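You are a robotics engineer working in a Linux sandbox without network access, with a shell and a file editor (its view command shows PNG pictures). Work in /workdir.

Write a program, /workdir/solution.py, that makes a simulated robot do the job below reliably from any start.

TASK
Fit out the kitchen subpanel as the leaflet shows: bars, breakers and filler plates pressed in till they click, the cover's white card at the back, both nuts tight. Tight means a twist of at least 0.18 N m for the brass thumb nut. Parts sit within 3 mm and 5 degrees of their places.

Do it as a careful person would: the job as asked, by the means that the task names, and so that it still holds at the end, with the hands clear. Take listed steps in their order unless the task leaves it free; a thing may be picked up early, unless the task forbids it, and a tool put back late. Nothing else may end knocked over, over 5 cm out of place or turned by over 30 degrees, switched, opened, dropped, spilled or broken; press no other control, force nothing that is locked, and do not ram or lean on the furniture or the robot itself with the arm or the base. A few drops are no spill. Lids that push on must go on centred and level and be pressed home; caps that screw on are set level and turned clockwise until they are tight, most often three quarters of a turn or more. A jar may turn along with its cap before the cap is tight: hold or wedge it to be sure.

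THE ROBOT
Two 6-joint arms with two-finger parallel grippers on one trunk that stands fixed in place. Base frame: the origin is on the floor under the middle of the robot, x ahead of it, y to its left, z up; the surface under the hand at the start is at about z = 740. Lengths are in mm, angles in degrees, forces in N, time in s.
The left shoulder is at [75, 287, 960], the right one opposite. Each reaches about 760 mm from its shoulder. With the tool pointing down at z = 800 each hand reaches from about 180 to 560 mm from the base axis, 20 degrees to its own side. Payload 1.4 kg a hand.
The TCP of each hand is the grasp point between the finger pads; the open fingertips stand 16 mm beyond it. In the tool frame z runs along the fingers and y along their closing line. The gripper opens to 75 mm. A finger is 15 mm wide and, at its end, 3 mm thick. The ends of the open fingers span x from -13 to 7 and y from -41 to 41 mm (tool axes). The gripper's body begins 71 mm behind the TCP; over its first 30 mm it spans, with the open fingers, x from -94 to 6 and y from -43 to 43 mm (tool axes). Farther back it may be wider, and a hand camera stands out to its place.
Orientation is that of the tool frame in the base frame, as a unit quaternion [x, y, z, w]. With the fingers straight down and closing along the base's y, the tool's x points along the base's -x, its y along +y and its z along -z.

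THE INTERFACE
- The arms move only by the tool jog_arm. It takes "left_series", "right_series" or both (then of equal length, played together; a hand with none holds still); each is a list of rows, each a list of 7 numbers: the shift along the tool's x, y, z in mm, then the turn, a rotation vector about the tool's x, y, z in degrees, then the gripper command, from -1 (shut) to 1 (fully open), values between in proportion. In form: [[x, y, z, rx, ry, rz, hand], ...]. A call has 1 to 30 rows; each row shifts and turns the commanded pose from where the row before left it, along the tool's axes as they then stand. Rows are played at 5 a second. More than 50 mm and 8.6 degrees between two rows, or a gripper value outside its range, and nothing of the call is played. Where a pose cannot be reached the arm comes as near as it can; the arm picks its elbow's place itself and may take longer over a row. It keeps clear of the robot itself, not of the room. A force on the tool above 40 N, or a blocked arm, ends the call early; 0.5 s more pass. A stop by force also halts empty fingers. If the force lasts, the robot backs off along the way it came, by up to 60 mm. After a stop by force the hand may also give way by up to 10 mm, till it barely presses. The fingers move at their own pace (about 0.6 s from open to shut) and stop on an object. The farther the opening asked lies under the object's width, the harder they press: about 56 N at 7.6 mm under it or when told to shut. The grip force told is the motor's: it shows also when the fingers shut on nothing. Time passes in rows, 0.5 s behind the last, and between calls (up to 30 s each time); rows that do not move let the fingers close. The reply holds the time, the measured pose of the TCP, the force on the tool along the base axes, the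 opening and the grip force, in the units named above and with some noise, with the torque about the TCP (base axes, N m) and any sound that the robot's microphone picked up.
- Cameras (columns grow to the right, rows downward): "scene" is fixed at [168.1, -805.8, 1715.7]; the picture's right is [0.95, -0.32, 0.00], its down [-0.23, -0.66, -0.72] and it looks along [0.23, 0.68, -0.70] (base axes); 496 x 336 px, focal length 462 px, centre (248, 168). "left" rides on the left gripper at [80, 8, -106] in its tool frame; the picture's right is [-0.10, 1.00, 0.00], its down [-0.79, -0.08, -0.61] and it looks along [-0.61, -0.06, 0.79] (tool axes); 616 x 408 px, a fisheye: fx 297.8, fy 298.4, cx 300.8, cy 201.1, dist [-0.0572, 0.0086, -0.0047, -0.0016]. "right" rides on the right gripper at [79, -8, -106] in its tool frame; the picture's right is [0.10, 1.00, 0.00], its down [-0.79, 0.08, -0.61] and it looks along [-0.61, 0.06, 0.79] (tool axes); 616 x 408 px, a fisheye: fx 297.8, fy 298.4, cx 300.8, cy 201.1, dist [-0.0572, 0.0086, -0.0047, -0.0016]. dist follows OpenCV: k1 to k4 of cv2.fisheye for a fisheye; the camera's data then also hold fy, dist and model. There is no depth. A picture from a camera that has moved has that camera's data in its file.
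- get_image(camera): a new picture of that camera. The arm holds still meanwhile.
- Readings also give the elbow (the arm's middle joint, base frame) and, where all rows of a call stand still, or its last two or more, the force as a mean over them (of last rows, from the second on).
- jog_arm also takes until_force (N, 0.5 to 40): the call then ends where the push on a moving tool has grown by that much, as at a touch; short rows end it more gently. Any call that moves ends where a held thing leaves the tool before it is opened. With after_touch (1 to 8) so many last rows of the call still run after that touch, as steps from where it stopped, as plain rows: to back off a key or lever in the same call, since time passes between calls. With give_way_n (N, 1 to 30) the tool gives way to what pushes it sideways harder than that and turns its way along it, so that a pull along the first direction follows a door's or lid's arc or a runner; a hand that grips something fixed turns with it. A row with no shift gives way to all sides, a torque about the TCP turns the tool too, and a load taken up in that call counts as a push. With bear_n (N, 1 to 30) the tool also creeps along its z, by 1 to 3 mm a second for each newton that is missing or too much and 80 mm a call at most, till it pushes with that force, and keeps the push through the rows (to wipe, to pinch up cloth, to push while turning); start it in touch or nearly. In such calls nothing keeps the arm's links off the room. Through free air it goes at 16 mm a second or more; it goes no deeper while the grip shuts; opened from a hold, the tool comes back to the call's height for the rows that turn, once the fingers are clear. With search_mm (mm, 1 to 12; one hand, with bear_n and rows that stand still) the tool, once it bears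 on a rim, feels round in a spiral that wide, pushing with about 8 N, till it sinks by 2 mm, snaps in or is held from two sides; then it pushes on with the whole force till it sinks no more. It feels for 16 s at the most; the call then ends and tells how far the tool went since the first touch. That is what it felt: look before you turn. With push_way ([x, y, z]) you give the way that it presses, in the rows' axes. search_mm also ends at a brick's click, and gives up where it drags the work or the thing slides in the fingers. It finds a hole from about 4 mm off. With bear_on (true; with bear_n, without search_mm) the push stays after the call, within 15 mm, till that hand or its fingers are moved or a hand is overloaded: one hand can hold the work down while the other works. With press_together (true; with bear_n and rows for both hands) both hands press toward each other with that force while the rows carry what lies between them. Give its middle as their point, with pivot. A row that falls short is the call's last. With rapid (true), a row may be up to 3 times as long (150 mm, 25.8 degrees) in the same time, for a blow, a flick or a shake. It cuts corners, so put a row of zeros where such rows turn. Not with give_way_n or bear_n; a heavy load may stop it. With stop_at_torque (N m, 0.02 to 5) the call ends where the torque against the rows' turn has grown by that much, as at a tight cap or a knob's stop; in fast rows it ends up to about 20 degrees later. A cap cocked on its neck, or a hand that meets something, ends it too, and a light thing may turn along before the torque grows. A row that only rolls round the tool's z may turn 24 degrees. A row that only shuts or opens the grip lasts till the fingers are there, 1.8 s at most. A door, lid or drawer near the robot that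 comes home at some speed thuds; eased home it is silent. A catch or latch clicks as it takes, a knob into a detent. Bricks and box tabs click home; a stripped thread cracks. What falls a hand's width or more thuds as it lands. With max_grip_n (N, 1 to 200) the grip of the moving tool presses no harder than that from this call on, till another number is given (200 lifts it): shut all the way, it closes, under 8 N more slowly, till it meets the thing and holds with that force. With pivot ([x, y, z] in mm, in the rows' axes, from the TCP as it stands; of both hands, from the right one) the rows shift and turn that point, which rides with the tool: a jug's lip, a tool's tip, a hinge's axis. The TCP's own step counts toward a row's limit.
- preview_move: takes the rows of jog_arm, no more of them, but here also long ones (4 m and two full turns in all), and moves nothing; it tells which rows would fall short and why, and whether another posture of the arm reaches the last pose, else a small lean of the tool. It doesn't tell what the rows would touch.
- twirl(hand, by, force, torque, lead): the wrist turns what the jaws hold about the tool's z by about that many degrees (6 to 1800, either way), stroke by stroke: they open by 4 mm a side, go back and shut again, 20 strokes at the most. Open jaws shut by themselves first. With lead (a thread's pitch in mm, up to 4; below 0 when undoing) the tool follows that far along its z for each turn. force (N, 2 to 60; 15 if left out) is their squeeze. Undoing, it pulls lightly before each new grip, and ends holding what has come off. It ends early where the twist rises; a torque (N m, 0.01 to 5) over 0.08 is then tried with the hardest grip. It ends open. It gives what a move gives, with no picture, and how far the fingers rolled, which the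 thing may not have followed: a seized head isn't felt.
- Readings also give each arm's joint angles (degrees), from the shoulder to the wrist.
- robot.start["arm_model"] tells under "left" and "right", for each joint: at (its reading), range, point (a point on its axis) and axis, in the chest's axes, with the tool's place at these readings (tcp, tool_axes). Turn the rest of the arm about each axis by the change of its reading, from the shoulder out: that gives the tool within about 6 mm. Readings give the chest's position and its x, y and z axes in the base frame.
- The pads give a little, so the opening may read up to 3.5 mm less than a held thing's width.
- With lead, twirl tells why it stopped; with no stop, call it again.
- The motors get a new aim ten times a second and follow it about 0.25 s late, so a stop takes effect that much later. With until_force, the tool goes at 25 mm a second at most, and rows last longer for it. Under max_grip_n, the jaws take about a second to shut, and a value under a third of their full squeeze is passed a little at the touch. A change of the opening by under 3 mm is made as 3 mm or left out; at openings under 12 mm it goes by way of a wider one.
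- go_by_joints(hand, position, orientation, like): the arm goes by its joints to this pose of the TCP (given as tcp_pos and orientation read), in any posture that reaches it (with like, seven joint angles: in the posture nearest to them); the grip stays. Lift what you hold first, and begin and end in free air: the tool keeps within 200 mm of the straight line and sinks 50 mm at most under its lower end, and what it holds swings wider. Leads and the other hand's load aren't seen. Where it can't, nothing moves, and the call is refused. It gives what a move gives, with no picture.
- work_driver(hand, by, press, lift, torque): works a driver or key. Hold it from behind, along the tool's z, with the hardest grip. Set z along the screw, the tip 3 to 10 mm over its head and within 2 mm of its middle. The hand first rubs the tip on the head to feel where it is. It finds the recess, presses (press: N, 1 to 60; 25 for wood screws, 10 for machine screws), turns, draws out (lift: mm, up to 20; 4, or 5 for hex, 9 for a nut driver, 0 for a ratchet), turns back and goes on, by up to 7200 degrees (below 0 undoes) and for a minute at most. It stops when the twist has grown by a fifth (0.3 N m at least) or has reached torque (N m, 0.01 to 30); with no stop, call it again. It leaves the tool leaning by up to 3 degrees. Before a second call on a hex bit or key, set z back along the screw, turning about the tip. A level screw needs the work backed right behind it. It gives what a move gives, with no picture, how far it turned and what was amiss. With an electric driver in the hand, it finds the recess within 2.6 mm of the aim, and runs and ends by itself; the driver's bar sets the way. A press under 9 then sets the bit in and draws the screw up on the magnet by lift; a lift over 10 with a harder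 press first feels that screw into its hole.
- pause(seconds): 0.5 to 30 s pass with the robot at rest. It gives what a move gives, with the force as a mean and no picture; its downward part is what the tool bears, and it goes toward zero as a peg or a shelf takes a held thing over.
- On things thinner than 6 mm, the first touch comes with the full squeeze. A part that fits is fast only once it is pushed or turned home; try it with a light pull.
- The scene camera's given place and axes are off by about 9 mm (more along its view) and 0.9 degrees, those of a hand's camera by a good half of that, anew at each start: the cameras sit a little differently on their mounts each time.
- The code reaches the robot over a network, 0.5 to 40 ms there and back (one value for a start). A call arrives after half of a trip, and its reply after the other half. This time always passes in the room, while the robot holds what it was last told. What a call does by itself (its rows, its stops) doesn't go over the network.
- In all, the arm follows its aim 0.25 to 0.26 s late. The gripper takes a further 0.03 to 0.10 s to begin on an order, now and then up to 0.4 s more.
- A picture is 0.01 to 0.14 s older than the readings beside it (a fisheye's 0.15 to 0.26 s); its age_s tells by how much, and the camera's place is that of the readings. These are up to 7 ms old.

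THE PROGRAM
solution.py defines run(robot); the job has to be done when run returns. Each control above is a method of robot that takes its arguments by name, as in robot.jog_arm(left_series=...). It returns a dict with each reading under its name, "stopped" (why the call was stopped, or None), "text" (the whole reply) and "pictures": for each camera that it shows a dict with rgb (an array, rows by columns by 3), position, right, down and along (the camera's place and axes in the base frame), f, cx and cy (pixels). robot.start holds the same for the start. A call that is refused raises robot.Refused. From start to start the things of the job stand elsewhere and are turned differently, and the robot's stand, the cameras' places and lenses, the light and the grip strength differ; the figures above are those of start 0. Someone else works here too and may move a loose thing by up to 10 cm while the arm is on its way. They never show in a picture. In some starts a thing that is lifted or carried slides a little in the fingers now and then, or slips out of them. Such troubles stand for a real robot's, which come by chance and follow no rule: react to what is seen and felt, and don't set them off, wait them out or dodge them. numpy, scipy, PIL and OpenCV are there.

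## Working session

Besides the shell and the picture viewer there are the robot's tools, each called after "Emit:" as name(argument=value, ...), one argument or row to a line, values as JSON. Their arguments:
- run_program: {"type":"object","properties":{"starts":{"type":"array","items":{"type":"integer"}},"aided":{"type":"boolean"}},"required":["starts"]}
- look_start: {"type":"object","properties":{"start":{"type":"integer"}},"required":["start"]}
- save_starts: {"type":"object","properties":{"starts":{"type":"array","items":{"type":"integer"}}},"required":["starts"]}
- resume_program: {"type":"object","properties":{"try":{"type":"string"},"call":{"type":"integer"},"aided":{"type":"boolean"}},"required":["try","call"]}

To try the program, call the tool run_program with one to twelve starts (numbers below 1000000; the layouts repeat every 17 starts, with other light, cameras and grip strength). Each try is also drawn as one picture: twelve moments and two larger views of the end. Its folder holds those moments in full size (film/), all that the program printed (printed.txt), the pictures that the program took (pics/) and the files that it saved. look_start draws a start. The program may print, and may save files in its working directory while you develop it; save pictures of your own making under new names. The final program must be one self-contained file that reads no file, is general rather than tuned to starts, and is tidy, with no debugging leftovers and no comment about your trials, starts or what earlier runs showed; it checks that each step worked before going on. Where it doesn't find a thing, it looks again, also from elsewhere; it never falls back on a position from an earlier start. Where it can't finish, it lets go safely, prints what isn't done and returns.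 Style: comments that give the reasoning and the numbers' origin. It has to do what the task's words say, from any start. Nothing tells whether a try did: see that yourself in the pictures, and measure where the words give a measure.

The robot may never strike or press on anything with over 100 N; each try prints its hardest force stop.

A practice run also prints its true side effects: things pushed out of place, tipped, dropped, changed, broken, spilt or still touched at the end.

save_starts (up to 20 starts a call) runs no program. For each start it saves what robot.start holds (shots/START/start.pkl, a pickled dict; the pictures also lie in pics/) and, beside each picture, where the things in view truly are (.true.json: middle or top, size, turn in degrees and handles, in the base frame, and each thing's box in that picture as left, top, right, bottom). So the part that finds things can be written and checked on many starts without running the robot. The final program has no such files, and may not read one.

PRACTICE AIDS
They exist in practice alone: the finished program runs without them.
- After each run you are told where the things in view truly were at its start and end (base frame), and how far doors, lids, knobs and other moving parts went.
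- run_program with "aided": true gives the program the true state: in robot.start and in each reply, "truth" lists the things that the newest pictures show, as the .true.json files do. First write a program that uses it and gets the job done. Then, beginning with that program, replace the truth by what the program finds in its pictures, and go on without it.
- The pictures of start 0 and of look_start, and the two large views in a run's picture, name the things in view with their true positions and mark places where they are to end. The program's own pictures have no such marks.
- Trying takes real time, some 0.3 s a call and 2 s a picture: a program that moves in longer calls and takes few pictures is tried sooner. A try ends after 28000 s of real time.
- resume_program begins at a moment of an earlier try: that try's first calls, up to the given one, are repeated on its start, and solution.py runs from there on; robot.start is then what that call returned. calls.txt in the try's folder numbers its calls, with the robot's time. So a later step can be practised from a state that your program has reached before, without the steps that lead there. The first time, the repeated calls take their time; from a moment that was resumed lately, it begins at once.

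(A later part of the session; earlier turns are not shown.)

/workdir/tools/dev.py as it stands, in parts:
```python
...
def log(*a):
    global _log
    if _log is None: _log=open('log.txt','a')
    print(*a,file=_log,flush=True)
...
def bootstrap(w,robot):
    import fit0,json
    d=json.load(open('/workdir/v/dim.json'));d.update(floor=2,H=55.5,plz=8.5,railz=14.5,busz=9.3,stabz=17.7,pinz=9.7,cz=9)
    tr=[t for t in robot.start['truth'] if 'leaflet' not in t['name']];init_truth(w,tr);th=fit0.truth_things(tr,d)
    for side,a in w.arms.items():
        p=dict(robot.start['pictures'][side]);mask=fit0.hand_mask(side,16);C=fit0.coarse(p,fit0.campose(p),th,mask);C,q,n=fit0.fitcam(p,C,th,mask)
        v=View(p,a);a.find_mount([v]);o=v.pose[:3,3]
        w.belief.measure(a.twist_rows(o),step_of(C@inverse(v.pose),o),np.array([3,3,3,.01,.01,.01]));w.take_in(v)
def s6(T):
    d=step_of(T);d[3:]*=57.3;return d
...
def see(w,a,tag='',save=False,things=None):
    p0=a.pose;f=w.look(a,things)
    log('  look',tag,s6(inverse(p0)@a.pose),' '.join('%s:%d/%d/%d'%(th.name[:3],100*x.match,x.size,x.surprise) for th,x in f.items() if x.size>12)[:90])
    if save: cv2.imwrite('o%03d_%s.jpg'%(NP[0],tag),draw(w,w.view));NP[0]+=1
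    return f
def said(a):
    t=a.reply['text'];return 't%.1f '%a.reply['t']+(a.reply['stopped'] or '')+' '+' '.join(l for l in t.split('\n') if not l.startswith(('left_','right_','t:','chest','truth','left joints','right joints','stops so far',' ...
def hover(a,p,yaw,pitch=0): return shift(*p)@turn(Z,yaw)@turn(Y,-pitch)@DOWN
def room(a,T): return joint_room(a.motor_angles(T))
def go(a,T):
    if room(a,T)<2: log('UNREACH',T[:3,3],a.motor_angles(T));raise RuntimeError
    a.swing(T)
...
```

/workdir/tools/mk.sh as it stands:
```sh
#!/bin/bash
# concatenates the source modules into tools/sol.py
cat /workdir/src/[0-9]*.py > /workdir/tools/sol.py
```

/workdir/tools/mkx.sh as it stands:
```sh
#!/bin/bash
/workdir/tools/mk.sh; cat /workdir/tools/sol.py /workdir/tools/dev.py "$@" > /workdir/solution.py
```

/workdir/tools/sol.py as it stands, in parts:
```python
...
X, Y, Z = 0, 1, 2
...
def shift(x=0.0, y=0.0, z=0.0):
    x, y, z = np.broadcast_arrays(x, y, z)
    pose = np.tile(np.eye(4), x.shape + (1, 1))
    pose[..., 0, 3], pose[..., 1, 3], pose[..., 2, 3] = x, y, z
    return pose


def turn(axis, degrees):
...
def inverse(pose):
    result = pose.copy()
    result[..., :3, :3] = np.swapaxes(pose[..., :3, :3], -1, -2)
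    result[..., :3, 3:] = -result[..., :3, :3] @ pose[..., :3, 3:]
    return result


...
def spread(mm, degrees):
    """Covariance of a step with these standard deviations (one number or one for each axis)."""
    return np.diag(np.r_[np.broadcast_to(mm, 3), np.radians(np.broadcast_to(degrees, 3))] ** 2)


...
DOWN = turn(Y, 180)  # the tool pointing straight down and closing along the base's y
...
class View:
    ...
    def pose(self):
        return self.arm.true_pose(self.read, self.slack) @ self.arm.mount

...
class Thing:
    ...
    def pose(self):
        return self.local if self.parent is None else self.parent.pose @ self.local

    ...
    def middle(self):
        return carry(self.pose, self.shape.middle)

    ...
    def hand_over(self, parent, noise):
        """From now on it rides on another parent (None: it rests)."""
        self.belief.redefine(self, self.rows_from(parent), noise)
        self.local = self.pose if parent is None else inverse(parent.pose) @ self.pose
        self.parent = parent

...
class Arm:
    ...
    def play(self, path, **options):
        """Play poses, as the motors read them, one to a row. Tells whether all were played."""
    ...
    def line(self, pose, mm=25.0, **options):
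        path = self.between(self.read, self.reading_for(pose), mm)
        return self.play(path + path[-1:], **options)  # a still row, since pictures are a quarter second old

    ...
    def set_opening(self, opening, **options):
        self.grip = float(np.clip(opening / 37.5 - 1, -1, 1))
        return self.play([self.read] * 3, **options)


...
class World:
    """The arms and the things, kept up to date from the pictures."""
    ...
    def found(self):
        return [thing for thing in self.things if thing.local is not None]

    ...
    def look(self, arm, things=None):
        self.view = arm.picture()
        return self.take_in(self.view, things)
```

View /workdir/v/a.png

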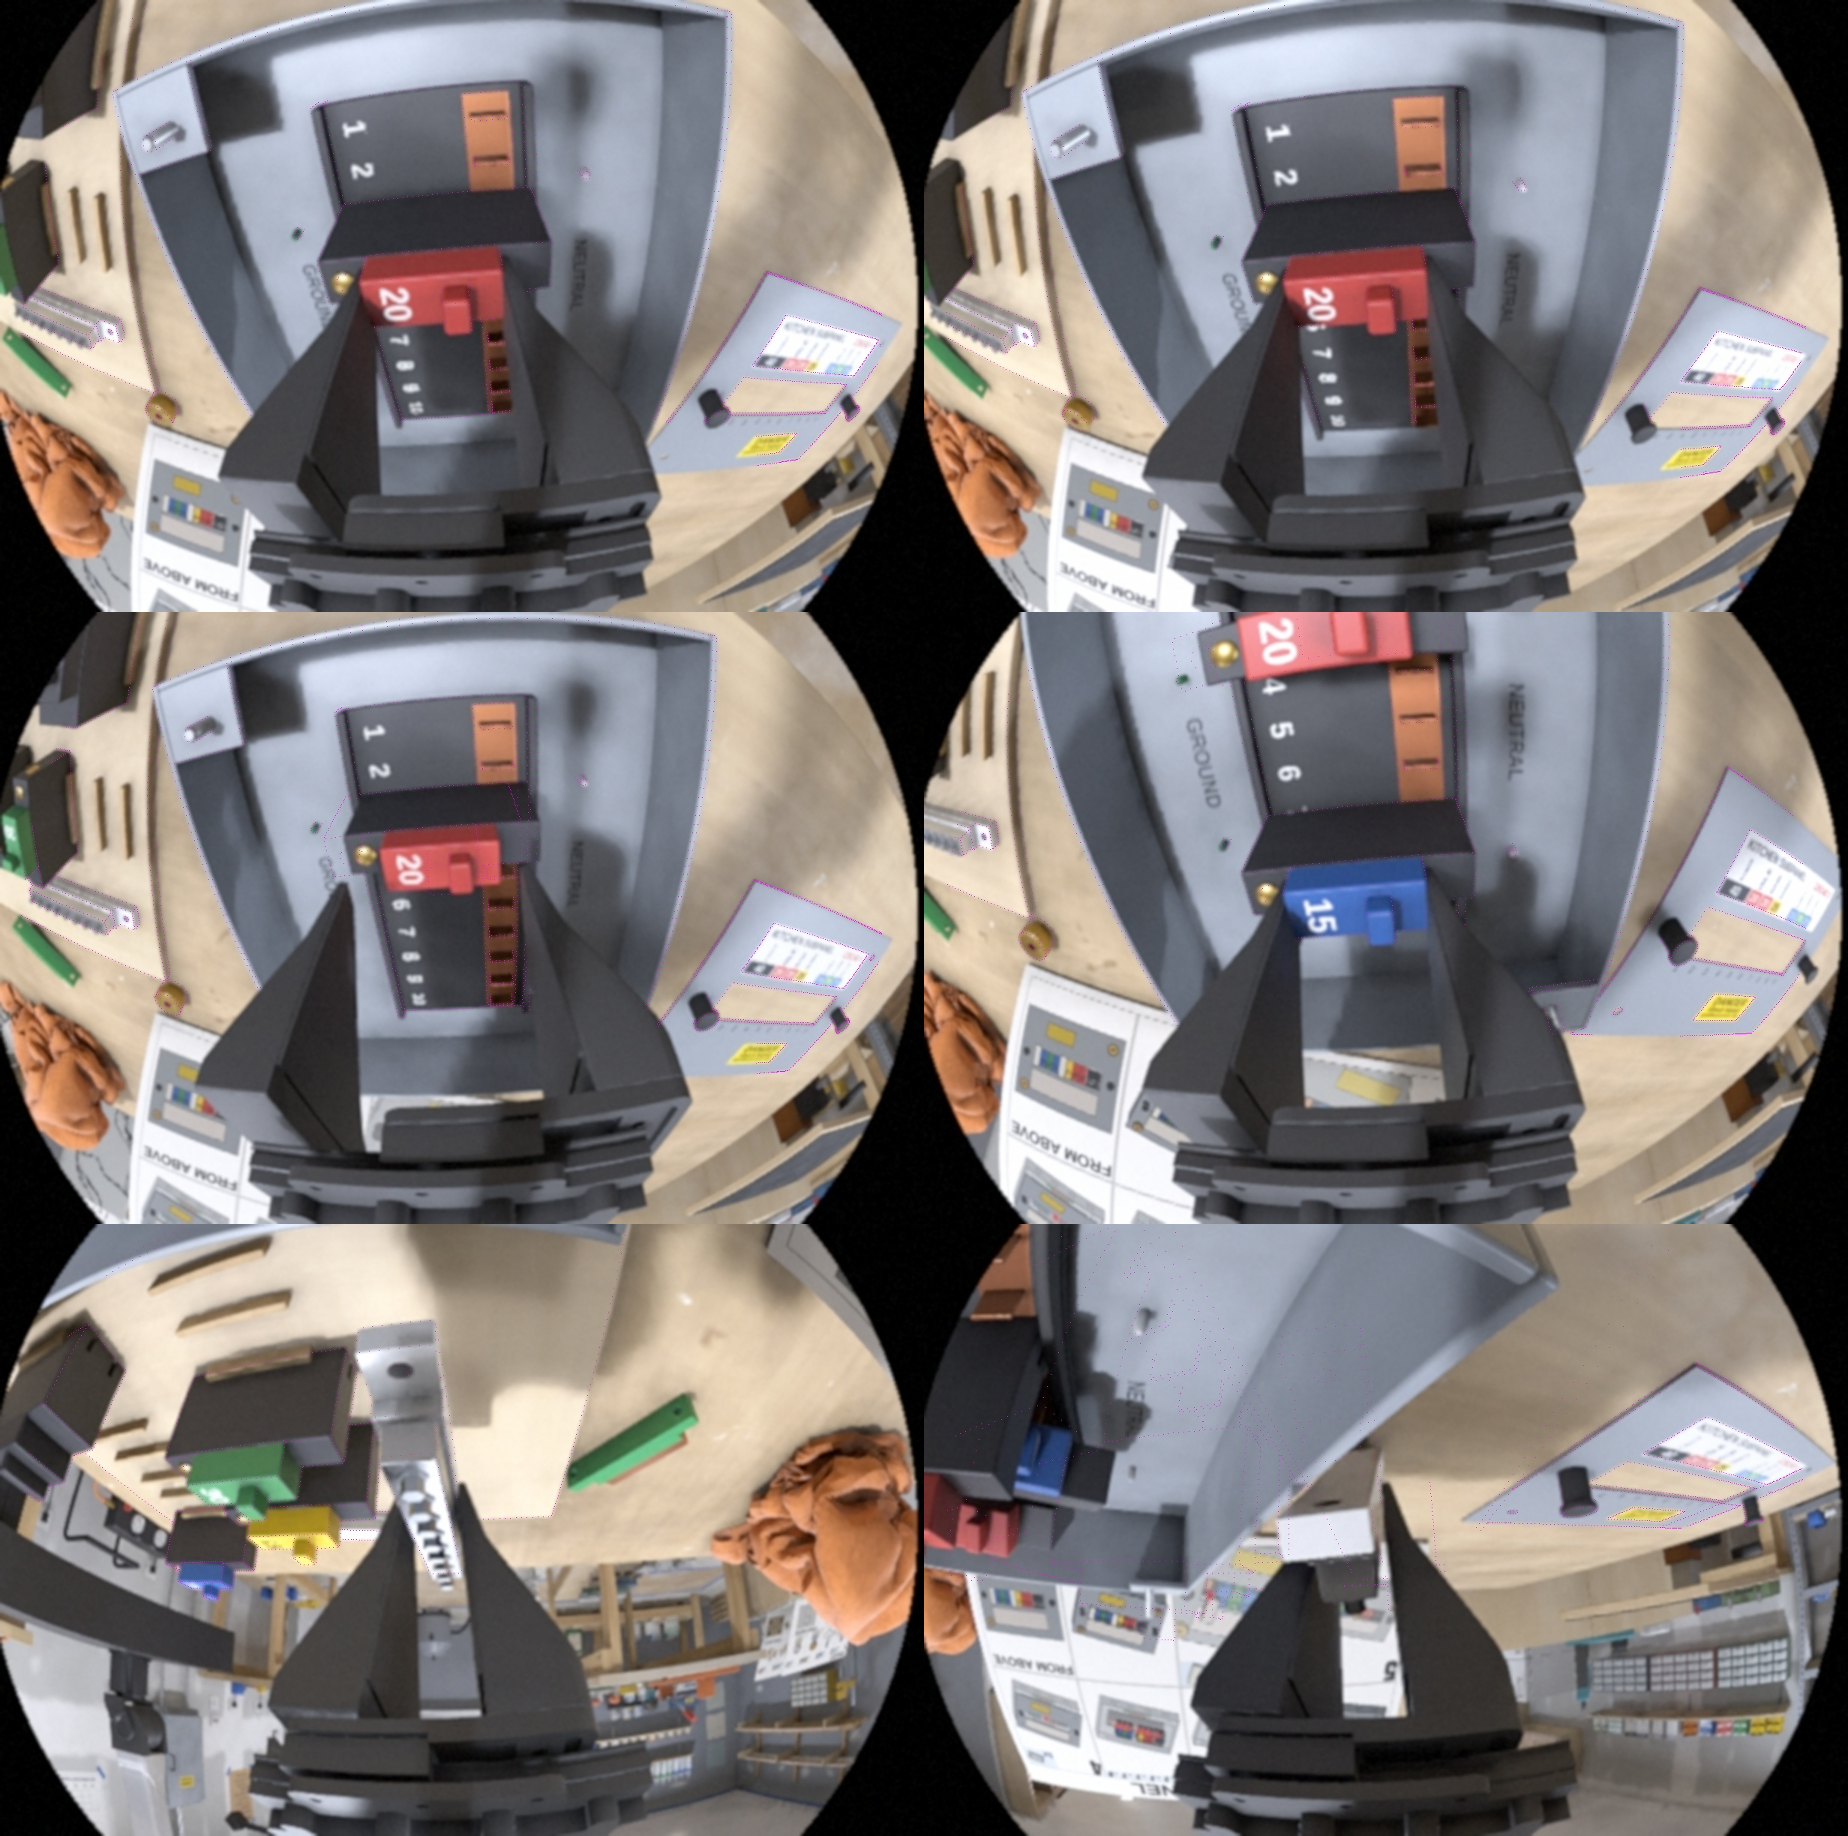

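```bash
cd /workdir
cd tools; cat > x3.py <<'E'
def pick(w,a,th,G,op,close=0):
    T=lambda h:shift(z=h)@th.pose@G
    a.grip=op/37.5-1;go(a,T(110));w.look(a);a.line(T(25));w.look(a);a.line(T(3));a.line(T(0));log('at grasp',s6(inverse(T(0))@a.pose),a.force,said(a))
    a.set_opening(close);log('gripped',a.opening,a.reply[a.side+'_grip_force'])
    th.hand_over(a,spread(1.5,2.5));a.line(shift(z=110)@a.pose);see(w,a,'held',1);log('in hand',s6(G@th.local))
def bear(a,f,n=6,**k):
    a.play([a.read]*n,bear_n=f,push_way=(a.pose[:3,:3].T@[0,0,-1]).tolist(),**k)
def run(robot):
    S0=int(os.getcwd().split('start')[-1]);w=World(robot);bootstrap(w,robot);a,R=w.arms['left'],w.arms['right'];E=w.enclosure
    go(R,hover(R,(300,-350,950),0))
    for p,yaw,pit in (((400,250,930),0,0),((380,100,900),-60,10),((420,300,880),60,0),((450,150,900),-20,25)):
        go(a,hover(a,p,yaw,pit));w.look(a)
    near=lambda x,y:min(w.found(),key=lambda t:np.hypot(*(t.middle[:2]-(x,y))))
    bar=S0!=10;th=near(530,32) if bar else near(455,83);S=shift(0,66,2) if bar else shift(-2.5*19,0,8.5)
    Gs=[shift(z=(12 if bar else 45)+16)@turn(Z,k)@DOWN@turn(Y,t) for k in (0,180) for t in (0,10,-10,20,-20,30,-30)]
    G=max(Gs,key=lambda G:min(room(a,th.pose@G),room(a,E.pose@S@G),6)+G[2,2]*-10);log('room',room(a,th.pose@G),room(a,E.pose@S@G),G[:3,2])
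    pick(w,a,th,G,30 if bar else 60)
    T=lambda h,off=(0,0):E.pose@shift(*off,h)@S@inverse(th.local)
    rel=lambda:s6(inverse(E.pose@S)@th.pose)
    go(a,T(115));w.look(a);a.line(T(35));see(w,a,'35',1);rng=np.random.default_rng(0)
    for k in range(26):
        off=rng.uniform(-2,2,2)*(.7 if bar else 1)
        a.line(T(13,off));w.look(a);r0=rel();bear(a,5,8);w.look(a);r1=rel();f1=a.force;s1=said(a)
        if k<2: see(w,a,'in',1)
        bear(a,1,6);log(k,off,r0[:3],'->',r1,f1,s1,'| unl',a.force,rel()[:3])
        a.line(T(14,rel()[:2]));
    for k in range(6):
        a.line(T(13));w.look(a);bear(a,5,8);w.look(a);log('try',rel());bear(a,26,9);s=said(a);w.look(a);log(' press',rel(),a.force,s);bear(a,1,10);log(' unl',rel(),a.force)
        if 'snap' in s: break
        a.line(T(14,rel()[:2]))
    p=a.pose;a.set_opening(a.opening+12);log('moved at opening',s6(inverse(p)@a.pose));th.hand_over(E,spread(1,1));a.line(shift(z=60)@a.pose);see(w,a,'end',1);log(rel())
E
./mkx.sh x3.py
```

```text
(no output)
```

Emit:
run_program(
  starts=[10,27],
  aided=true,
)

```text
start 10: the program crashed; ended at 15 s after 9 calls; force stops 0; side effects: none; picture: runs/009_start10/film.png
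truly, at the start (base frame, mm): subpanel enclosure middle [441.0, 292.0, 775.0], turned 24.0 degrees; subpanel cover middle [464.0, 626.0, 753.0], turned 97.0 degrees; black double breaker middle [345.0, 73.0, 782.0], turned -90.0 degrees; red single breaker middle [455.0, 83.0, 782.0], turned -90.0 degrees; red single breaker middle [345.0, -50.0, 782.0], turned -90.0 degrees; yellow single breaker middle [455.0, -23.0, 782.0], turned -90.0 degrees; blue single breaker middle [345.0, 5.0, 782.0], turned -90.0 degrees; green single breaker middle [455.0, 30.0, 782.0], turned -90.0 degrees; blue single breaker middle [345.0, -105.0, 782.0], turned -90.0 degrees; white neutral bar middle [530.0, 32.0, 761.0], turned -90.0 degrees; green ground bar middle [632.0, -57.0, 751.0], turned 52.0 degrees; white filler plate middle [447.0, -70.0, 756.0], turned -90.0 degrees; white filler plate middle [464.0, -125.0, 756.0], turned -99.0 degrees; brass thumb nut middle [523.0, -110.0, 757.0], turned -90.0 degrees; brass thumb nut middle [613.0, 112.0, 748.0], turned -174.0 degrees; breaker carrier middle [440.0, -15.0, 748.0], turned -90.0 degrees
truly, at the end (base frame, mm): subpanel enclosure middle [441.0, 292.0, 775.0], turned 24.0 degrees; subpanel cover middle [464.0, 626.0, 753.0], turned 97.0 degrees; black double breaker middle [345.0, 73.0, 782.0], turned -90.0 degrees; red single breaker middle [455.0, 83.0, 782.0], turned -90.0 degrees; red single breaker middle [345.0, -50.0, 782.0], turned -90.0 degrees; yellow single breaker middle [455.0, -23.0, 782.0], turned -90.0 degrees; blue single breaker middle [345.0, 5.0, 782.0], turned -90.0 degrees; green single breaker middle [455.0, 30.0, 782.0], turned -90.0 degrees; blue single breaker middle [345.0, -105.0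, 782.0], turned -90.0 degrees; white neutral bar middle [530.0, 32.0, 761.0], turned -90.0 degrees; green ground bar middle [632.0, -57.0, 751.0], turned 52.0 degrees; white filler plate middle [447.0, -70.0, 756.0], turned -90.0 degrees; white filler plate middle [464.0, -125.0, 756.0], turned -99.0 degrees; brass thumb nut middle [523.0, -110.0, 757.0], turned -90.0 degrees; brass thumb nut middle [613.0, 112.0, 748.0], turned -174.0 degrees; breaker carrier middle [440.0, -15.0, 748.0], turned -90.0 degrees
Traceback (most recent call last):
  File "solution.py", line 928, in run
    pick(w,a,th,G,30 if bar else 60)
    ~~~~^^^^^^^^^^^^^^^^^^^^^^^^^^^^
  File "solution.py", line 914, in pick
    a.grip=op/37.5-1;go(a,T(110));w.look(a);a.line(T(25));w.look(a);a.line(T(3));a.line(T(0));log('at grasp',s6(inverse(T(0))@a.pose),a.force,said(a))
                     ~~^^^^^^^^^^
  File "solution.py", line 906, in go
    if room(a,T)<2: log('UNREACH',T[:3,3],a.motor_angles(T));raise RuntimeError
                                                             ^^^^^^^^^^^^^^^^^^
RuntimeError

start 27: the program crashed; ended at 15 s after 9 calls; force stops 0; side effects: none; picture: runs/009_start27/film.png
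truly, at the start (base frame, mm): subpanel enclosure middle [441.0, 292.0, 775.0], turned 24.0 degrees; subpanel cover middle [463.0, 626.0, 753.0], turned 97.0 degrees; black double breaker middle [345.0, 73.0, 782.0], turned -90.0 degrees; red single breaker middle [455.0, 83.0, 782.0], turned -90.0 degrees; red single breaker middle [345.0, -50.0, 782.0], turned -90.0 degrees; yellow single breaker middle [455.0, -23.0, 782.0], turned -90.0 degrees; blue single breaker middle [345.0, 5.0, 782.0], turned -90.0 degrees; green single breaker middle [455.0, 30.0, 782.0], turned -90.0 degrees; blue single breaker middle [345.0, -105.0, 782.0], turned -90.0 degrees; white neutral bar middle [530.0, 32.0, 761.0], turned -90.0 degrees; green ground bar middle [632.0, -57.0, 751.0], turned 52.0 degrees; white filler plate middle [447.0, -70.0, 756.0], turned -90.0 degrees; white filler plate middle [464.0, -125.0, 756.0], turned -99.0 degrees; brass thumb nut middle [523.0, -110.0, 757.0], turned -90.0 degrees; brass thumb nut middle [613.0, 112.0, 748.0], turned -174.0 degrees; breaker carrier middle [440.0, -15.0, 748.0], turned -90.0 degrees
truly, at the end (base frame, mm): subpanel enclosure middle [441.0, 292.0, 775.0], turned 24.0 degrees; subpanel cover middle [463.0, 626.0, 753.0], turned 97.0 degrees; black double breaker middle [345.0, 73.0, 782.0], turned -90.0 degrees; red single breaker middle [455.0, 83.0, 782.0], turned -90.0 degrees; red single breaker middle [345.0, -50.0, 782.0], turned -90.0 degrees; yellow single breaker middle [455.0, -23.0, 782.0], turned -90.0 degrees; blue single breaker middle [345.0, 5.0, 782.0], turned -90.0 degrees; green single breaker middle [455.0, 30.0, 782.0], turned -90.0 degrees; blue single breaker middle [345.0, -105.0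, 782.0], turned -90.0 degrees; white neutral bar middle [530.0, 32.0, 761.0], turned -90.0 degrees; green ground bar middle [632.0, -57.0, 751.0], turned 52.0 degrees; white filler plate middle [447.0, -70.0, 756.0], turned -90.0 degrees; white filler plate middle [464.0, -125.0, 756.0], turned -99.0 degrees; brass thumb nut middle [523.0, -110.0, 757.0], turned -90.0 degrees; brass thumb nut middle [613.0, 112.0, 748.0], turned -174.0 degrees; breaker carrier middle [440.0, -15.0, 748.0], turned -90.0 degrees
Traceback (most recent call last):
  File "solution.py", line 928, in run
    pick(w,a,th,G,30 if bar else 60)
    ~~~~^^^^^^^^^^^^^^^^^^^^^^^^^^^^
  File "solution.py", line 914, in pick
    a.grip=op/37.5-1;go(a,T(110));w.look(a);a.line(T(25));w.look(a);a.line(T(3));a.line(T(0));log('at grasp',s6(inverse(T(0))@a.pose),a.force,said(a))
                     ~~^^^^^^^^^^
  File "solution.py", line 906, in go
    if room(a,T)<2: log('UNREACH',T[:3,3],a.motor_angles(T));raise RuntimeError
                                                             ^^^^^^^^^^^^^^^^^^
RuntimeError
```

```bash
cd /workdir/runs; for d in 009_start10 009_start27; do grep -v '^  look' $d/log.txt | cut -c1-200; done
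```

```text
room 22.508105861011657 39.19847992356465 [ 0.  0. -1.]
UNREACH [455.2  83.2 920.2] [-32.8  55.3 -51.8  -0.4   0.  -56.5]
room 24.858455176493088 45.25604084396027 [ 0.5  0.  -0.9]
UNREACH [530.5  32.1 887.6] [-24.9  71.9 -75.8  -6.7 -26.9 -60.7]
```

```bash
cd /workdir; ls; wc -l src/*.py tools/*.py; cat tools/mk.sh tools/mkx.sh
```

```text
pics
runs
shots
solution.py
src
start0
tools
v
   134 src/10_geometry.py
    97 src/20_shapes.py
    99 src/30_models.py
   214 src/40_vision.py
   101 src/50_belief.py
   166 src/60_arm.py
    48 src/70_world.py
    40 tools/armfit.py
    34 tools/armfit2.py
    48 tools/ba.py
    66 tools/base.py
    15 tools/col0.py
    25 tools/col1.py
    26 tools/col2.py
    26 tools/crops.py
    52 tools/dev.py
    23 tools/dev0.py
   101 tools/eng.py
    61 tools/finger.py
    49 tools/fit0.py
    22 tools/kin0.py
     7 tools/leaf.py
    56 tools/models.py
    12 tools/mont.py
    23 tools/rect.py
   859 tools/sol.py
    18 tools/t1.py
     8 tools/t2.py
    15 tools/t3.py
     4 tools/t4.py
    19 tools/t5.py
    17 tools/t6.py
    11 tools/t7.py
    15 tools/t8.py
    40 tools/x1.py
    41 tools/x2.py
    31 tools/x3.py
  2623 total
#!/bin/bash
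# concatenates the source modules into tools/sol.py
cat /workdir/src/[0-9]*.py > /workdir/tools/sol.py
#!/bin/bash
/workdir/tools/mk.sh; cat /workdir/tools/sol.py /workdir/tools/dev.py "$@" > /workdir/solution.py
```

```bash
cd /workdir; cat src/10_geometry.py src/20_shapes.py src/30_models.py
```

```text
import itertools

import cv2
import numpy as np
from scipy.spatial import ConvexHull
from scipy.spatial.transform import Rotation

# ---------------------------------------------------------------------------------------------
# Poses (4 x 4 matrices, mm and degrees; most helpers take stacks of them as well)
# ---------------------------------------------------------------------------------------------

X, Y, Z = 0, 1, 2
TABLE = 740.0  # height of the bench top in the base frame, from the robot's description


def shift(x=0.0, y=0.0, z=0.0):
    x, y, z = np.broadcast_arrays(x, y, z)
    pose = np.tile(np.eye(4), x.shape + (1, 1))
    pose[..., 0, 3], pose[..., 1, 3], pose[..., 2, 3] = x, y, z
    return pose


def turn(axis, degrees):
    angle = np.radians(degrees)
    i, j = (axis + 1) % 3, (axis + 2) % 3
    pose = np.tile(np.eye(4), np.shape(angle) + (1, 1))
    pose[..., i, i] = pose[..., j, j] = np.cos(angle)
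    pose[..., j, i] = np.sin(angle)
    pose[..., i, j] = -pose[..., j, i]
    return pose


def make_pose(rotation, position):
    pose = shift(*position)
    pose[:3, :3] = rotation
    return pose


def inverse(pose):
    result = pose.copy()
    result[..., :3, :3] = np.swapaxes(pose[..., :3, :3], -1, -2)
    result[..., :3, 3:] = -result[..., :3, :3] @ pose[..., :3, 3:]
    return result


def carry(pose, points):
    """Points of a frame (n x 3, or a single one) in the frame that the pose is given in."""
    points = np.asarray(points, float)
    if points.ndim == 1:
        return pose[..., :3, :3] @ points + pose[..., :3, 3]
    return points @ np.swapaxes(pose[..., :3, :3], -1, -2) + pose[..., None, :3, 3]


def nudge(step, about=(0.0, 0.0, 0.0)):
    """The motion made of a shift step[:3] and a turn step[3:] (radians) round a point."""
    rotation = Rotation.from_rotvec(step[3:]).as_matrix()
    return make_pose(rotation, step[:3] + about - rotation @ about)


def step_of(motion, about=(0.0, 0.0, 0.0)):
    """The inverse of nudge."""
    return np.r_[carry(motion, about) - about, Rotation.from_matrix(motion[:3, :3]).as_rotvec()]


def gap(a, b, about=(0.0, 0.0, 0.0)):
    """Distance (mm) and angle (degrees) between two poses, at a point of their frame."""
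    step = step_of(inverse(a) @ b, about)
    return np.linalg.norm(step[:3]), np.degrees(np.linalg.norm(step[3:]))


def twist_map(pose, about):
    """6 x 6 matrix that takes a small step in a frame's own axes to the same step round a base point."""
    rotation = pose[:3, :3]
    return np.block([[rotation, np.cross(pose[:3, 3] - about, rotation.T).T], [np.zeros((3, 3)), rotation]])


def spread(mm, degrees):
    """Covariance of a step with these standard deviations (one number or one for each axis)."""
    return np.diag(np.r_[np.broadcast_to(mm, 3), np.radians(np.broadcast_to(degrees, 3))] ** 2)


def unit(vectors):
    return vectors / (np.linalg.norm(vectors, axis=-1, keepdims=True) + 1e-12)


def heading(vector):
    return np.degrees(np.arctan2(vector[..., 1], vector[..., 0]))


DOWN = turn(Y, 180)  # the tool pointing straight down and closing along the base's y

# ---------------------------------------------------------------------------------------------
# The arms' geometry, as robot.start["arm_model"] gives it (its third joint never moves)
# ---------------------------------------------------------------------------------------------

SIDES = {"left": 1, "right": -1}
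JOINT_AXES = (Z, Y, Y, Y, X, Z)
LINKS = shift(*np.array([[0, 0, 0], [20, 0, 0], [0, 0, 264], [245, 0, 60], [0, 0, -74], [0, 0, 0]], float).T)
FLANGE = shift(-44, 0, -166.3) @ DOWN
JOINT_LOW = np.array([-140, -88, -70, -178, -88, -118])  # the elbow is kept 6 degrees short of stretched
JOINT_HIGH = np.array([140, 118, 85, -2, 88, 118])


def arm_base(side):
    return shift(60, 300 * SIDES[side], 960)


def joint_frames(base, angles):
    frames = []
    for link, axis, angle in zip(LINKS, JOINT_AXES, np.moveaxis(angles, -1, 0)):
        base = base @ link @ turn(axis, angle)
        frames.append(base)
    return frames


def joint_angles(base, tool):
    """Inverse kinematics with the elbow up; a pose out of reach gets a stretched elbow."""
    wrist = inverse(base) @ tool @ inverse(FLANGE)
    swing = heading(wrist[..., :3, 3])
    wrist = turn(Z, -swing) @ wrist
    pitch = np.arctan2(wrist[..., 0, 2], wrist[..., 2, 2])
    out, up = wrist[..., 0, 3] - 20 + 74 * np.sin(pitch), wrist[..., 2, 3] + 74 * np.cos(pitch)
    upper, fore, span = 264, np.hypot(245, 60), np.hypot(out, up)
    shoulder = np.arctan2(out, up) - np.arccos(np.clip((upper**2 + span**2 - fore**2) / (2 * upper * span), -1, 1))
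    elbow = np.arctan2(245, -60) - np.arccos(np.clip((upper**2 + fore**2 - span**2) / (2 * upper * fore), -1, 1))
    lean, roll = -np.arcsin(np.clip(wrist[..., 1, 2], -1, 1)), np.arctan2(wrist[..., 1, 0], wrist[..., 1, 1])
    return np.stack([swing, *np.degrees([shoulder, elbow, pitch - shoulder - elbow, lean, roll])], -1)


def joint_room(angles):
    """Degrees left to the nearest joint limit."""
    return np.minimum(angles - JOINT_LOW, JOINT_HIGH - angles).min(-1)


# ---------------------------------------------------------------------------------------------
# Shapes: unions of convex solids, used for drawing expected edges and for clearance checks
# ---------------------------------------------------------------------------------------------

ANY, WOOD, BLACK, GREY, WHITE, STEEL, COPPER, BRASS, RED, GREEN, BLUE, YELLOW = range(12)


def box(material, *spans):
    """A box from three spans; a single number a stands for -a to a."""
    spans = [(-span, span) if np.isscalar(span) else span for span in spans]
    return material, np.array(list(itertools.product(*spans)), float)


def rod(material, x, y, radius, heights, sides=8):
    angles = (np.arange(sides) + 0.5) * 2 * np.pi / sides
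    radius = radius * 2 / (1 + np.cos(np.pi / sides))  # so that the polygon's mean radius is the circle's
    return material, np.array([(x + radius * np.cos(a), y + radius * np.sin(a), z) for z in heights for a in angles])


class Shape:
    """Solids' face planes, and points every few mm along those of their edges that lie on the outside."""

    def __init__(self, solids, pitch=2.0):
        self.corners = np.vstack([corners for _, corners in solids])
        self.materials = np.array([material for material, _ in solids])
        planes, samples, first = [], [], 0
        for _, corners in solids:
            hull = ConvexHull(corners)
            planes.append(np.unique(np.round(hull.equations, 5) + 0.0, axis=0))
            for face, corner in itertools.product(range(len(hull.simplices)), range(3)):
                other = hull.neighbors[face, corner]
                normals = hull.equations[[face, other], :3]
                if other > face and normals[0] @ normals[1] < 0.9999:
                    a, b = np.delete(hull.simplices[face], corner)
                    length = np.linalg.norm(corners[a] - corners[b])
                    count = max(1, int(length / (pitch if length < 80 else 2 * pitch)))
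                    samples += [(first + a, first + b, (k + 0.5) / count, *normals.ravel()) for k in range(count)]
            first += len(corners)
        self.planes = np.vstack(planes).astype(np.float32)
        self.plane_solid = np.repeat(np.arange(len(solids)), [len(p) for p in planes])
        self.first_plane = np.searchsorted(self.plane_solid, np.arange(len(solids)))
        samples = np.array(samples)
        self.ends, self.along = samples[:, :2].astype(int), samples[:, 2:3]
        starts, ends = self.corners[self.ends.T]
        points = starts + self.along * (ends - starts)
        outside = self.distance(points) > -0.03
        self.ends, self.along = self.ends[outside], self.along[outside]
        self.points, self.tangents = points[outside], unit(ends - starts)[outside]
        self.normals = samples[outside, 3:].reshape(-1, 2, 3)
        self.low, self.high = self.corners.min(0), self.corners.max(0)
        self.middle = (self.low + self.high) / 2
        self.radius = np.linalg.norm(self.corners - self.middle, axis=1).max()

    def distance(self, points):
        """Signed distance of points from the shape (on the short side near its edges)."""
        heights = self.planes[:, :3] @ points.T.astype(np.float32) + self.planes[:, 3:]
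        return np.maximum.reduceat(heights, self.first_plane).min(0)

    def cast(self, origin, rays):
        """Depth, material and normal where rays from one origin first meet the shape."""
        slope = self.planes[:, :3] @ rays.T.astype(np.float32)
        slope[slope == 0] = 1e-9
        depth = -(self.planes @ np.append(origin, 1).astype(np.float32))[:, None] / slope
        entry = np.where(slope < 0, depth, np.float32(-1e9))
        near = np.maximum.reduceat(entry, self.first_plane)
        far = np.minimum.reduceat(np.where(slope > 0, depth, np.float32(1e9)), self.first_plane)
        near[(near > far) | (near < 0)] = np.inf
        solid = near.argmin(0)
        face = np.where(self.plane_solid[:, None] == solid, entry, np.float32(-2e9)).argmax(0)
        return near.min(0), self.materials[solid], self.planes[face, :3]


class Body:
    """A shape at a pose."""

    def __init__(self, shape, pose):
        self.shape, self.pose = shape, pose


def cast(origin, rays, bodies):
    """Depth, index of the body, material and normal of the first hit of each ray."""
    depth, index = np.full(len(rays), 1e6), np.full(len(rays), -1)
    material, normal = np.full(len(rays), ANY), np.zeros((len(rays), 3))
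    for number, body in enumerate(bodies):
        pose = body.pose
        middle = carry(pose, body.shape.middle) - origin
        tangent = middle @ middle - body.shape.radius**2
        near = np.arange(len(rays)) if tangent < 0 else np.flatnonzero(rays @ middle > np.sqrt(tangent))
        if len(near):
            hit, stuff, facing = body.shape.cast(carry(inverse(pose), origin), rays[near] @ pose[:3, :3])
            first = hit < depth[near]
            near = near[first]
            depth[near], index[near], material[near] = hit[first], number, stuff[first]
            normal[near] = facing[first] @ pose[:3, :3].T
    return depth, index, material, normal


# The kit's parts, measured in hand-camera pictures. Each frame has z up from the foot; in the
# enclosure and the cover x runs from slot 1 to slot 10 and y points to the back (the bus side).

SLOT_PITCH = 19.0
STUD = np.array([112.0, 80.0])  # one stud stands here, the other opposite
RIM = 55.5  # height of the enclosure's wall
BOARD = 9.0  # thickness of the carrier's board


def enclosure_solids():
    solids = [box(GREY, 135, 105, (0, 2)), box(BLACK, 98.3, 39.5, (1, 8.5)), box(COPPER, 94.5, (16, 34.5), (3, 9.3))]
    for k in (-1, 1):
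        solids += [
            box(GREY, 135, (103 * k, 105 * k), (0, RIM)),
            box(GREY, (133 * k, 135 * k), 105, (0, RIM)),
            box(GREY, (100 * k, 134 * k), (68.5 * k, 104 * k), (RIM - 3, RIM)),
            box(BLACK, 98.5, (39.7 * k, 43.3 * k), (1, 14.5)),
            rod(GREEN, 40 * k, -66, 1.8, (1, 9.7)),
            rod(WHITE, 56 * k, 66, 1.8, (1, 9.7)),
            rod(STEEL, *(STUD * k), 3, (RIM - 1, 71)),
        ]
    stabs = (np.arange(10) - 4.5) * SLOT_PITCH
    return solids + [box(COPPER, (x - 0.8, x + 0.8), (18.4, 32), (4, 17.7)) for x in stabs]


def cover_solids():
    sheet = (0, 2.5)
    solids = [box(WHITE, 95.2, (34.2, 83), (1, 2.6)), box(YELLOW, (-10, 70), (-87, -53), (1, 2.6))]
    for k in (-1, 1):
        solids += [
            box(GREY, 139, (22 * k, 109 * k), sheet),
            box(GREY, (95.3 * k, 139 * k), 109, sheet),
            rod(BLACK, 120 * k, 0, 8.6, (1, 23), 16),
            rod(BLACK, 120 * k, 0, 10.6, (22, 26), 16),
            rod(ANY, *(STUD * k), 4, (-0.05, 2.55), 12),  # a hole, drawn as a patch of unknown colour
        ]
    return solids


def breaker_solids(colour, poles):
    half = poles * SLOT_PITCH / 2 - 0.7
    solids = [
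        box(BLACK, half, 38, (0, 43.8)),
        box(colour, half + 0.05, 20.9, (43, 57.6)),
        box(colour, half - 3.2, (3.3, 10.7), (57, 67)),
    ]
    for x in (np.arange(poles) - (poles - 1) / 2) * SLOT_PITCH:
        solids += [rod(BRASS, x, -29.2, 3.7, (43, 44.8)), box(BRASS, (x - 3.8, x + 3.8), (-38.1, -37), (25, 36.6))]
    return solids


def bar_solids(colour, metal, hole):
    return [
        box(colour, hole + 7, 8, (0, 7.4)),
        box(colour, hole - 8.3, 7.9, (1, 12.7)),
        box(metal, hole - 10, 6.1, (12, 22)),
        *[rod(ANY, k * hole, 0, 2.25, (-0.05, 7.45)) for k in (-1, 1)],
    ]


def filler_solids():
    return [box(WHITE, 8.8, 24.4, (7, 15)), box(WHITE, 8, 21, (0, 8))]


def nut_solids():
    return [rod(BRASS, 0, 0, 12.7, (0, 16), 24), rod(ANY, 0, 0, 2.9, (-0.05, 16.05))]


def carrier_solids():
    return [box(WOOD, 155, 125, (0, BOARD))]


# A finger's cross-sections in the tool frame (z, x from, x to, y from, y to; y from its pad),
# measured in side views of one hand by the other: a wedge whose back slopes away from the camera.
FINGER = np.array([
    [15.3, -4.8, 6.0, 0, 2.75], [0.3, -18.2, 6.15, 0, 5.3], [-11.4, -28.5, 6.3, 0.7, 7.25],
    [-29.7, -44.9, 6.45, 1.9, 14.65], [-42.7, -56.5, 6.6, 2.7, 19.9], [-62, -92, 6.6, 4, 23], [-71, -94, 6.6, 4, 23],
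])
FINGER_TIP = 16.0


def finger_solids(sign):
    rings = [[(x, sign * y, row[0]) for x in row[1:3] for y in row[3:]] for row in FINGER]
    return [(BLACK, np.array(a + b)) for a, b in zip(rings, rings[1:])]


FINGERS = {sign: Shape(finger_solids(sign), 3.0) for sign in (-1, 1)}
PALM = Shape([
    box(BLACK, (-94, 6), 43, (-101, -71)),
    rod(BLACK, -44, 0, 30, (-200, -100)),
    box(BLACK, (-15, 70), 14, (-122, -102)),  # the camera's stalk
    box(BLACK, (64, 100), 26, (-126, -90)),  # the camera
], 8.0)


def finger_poses(opening):
    return [(FINGERS[sign], shift(y=sign * opening / 2)) for sign in (-1, 1)]
```

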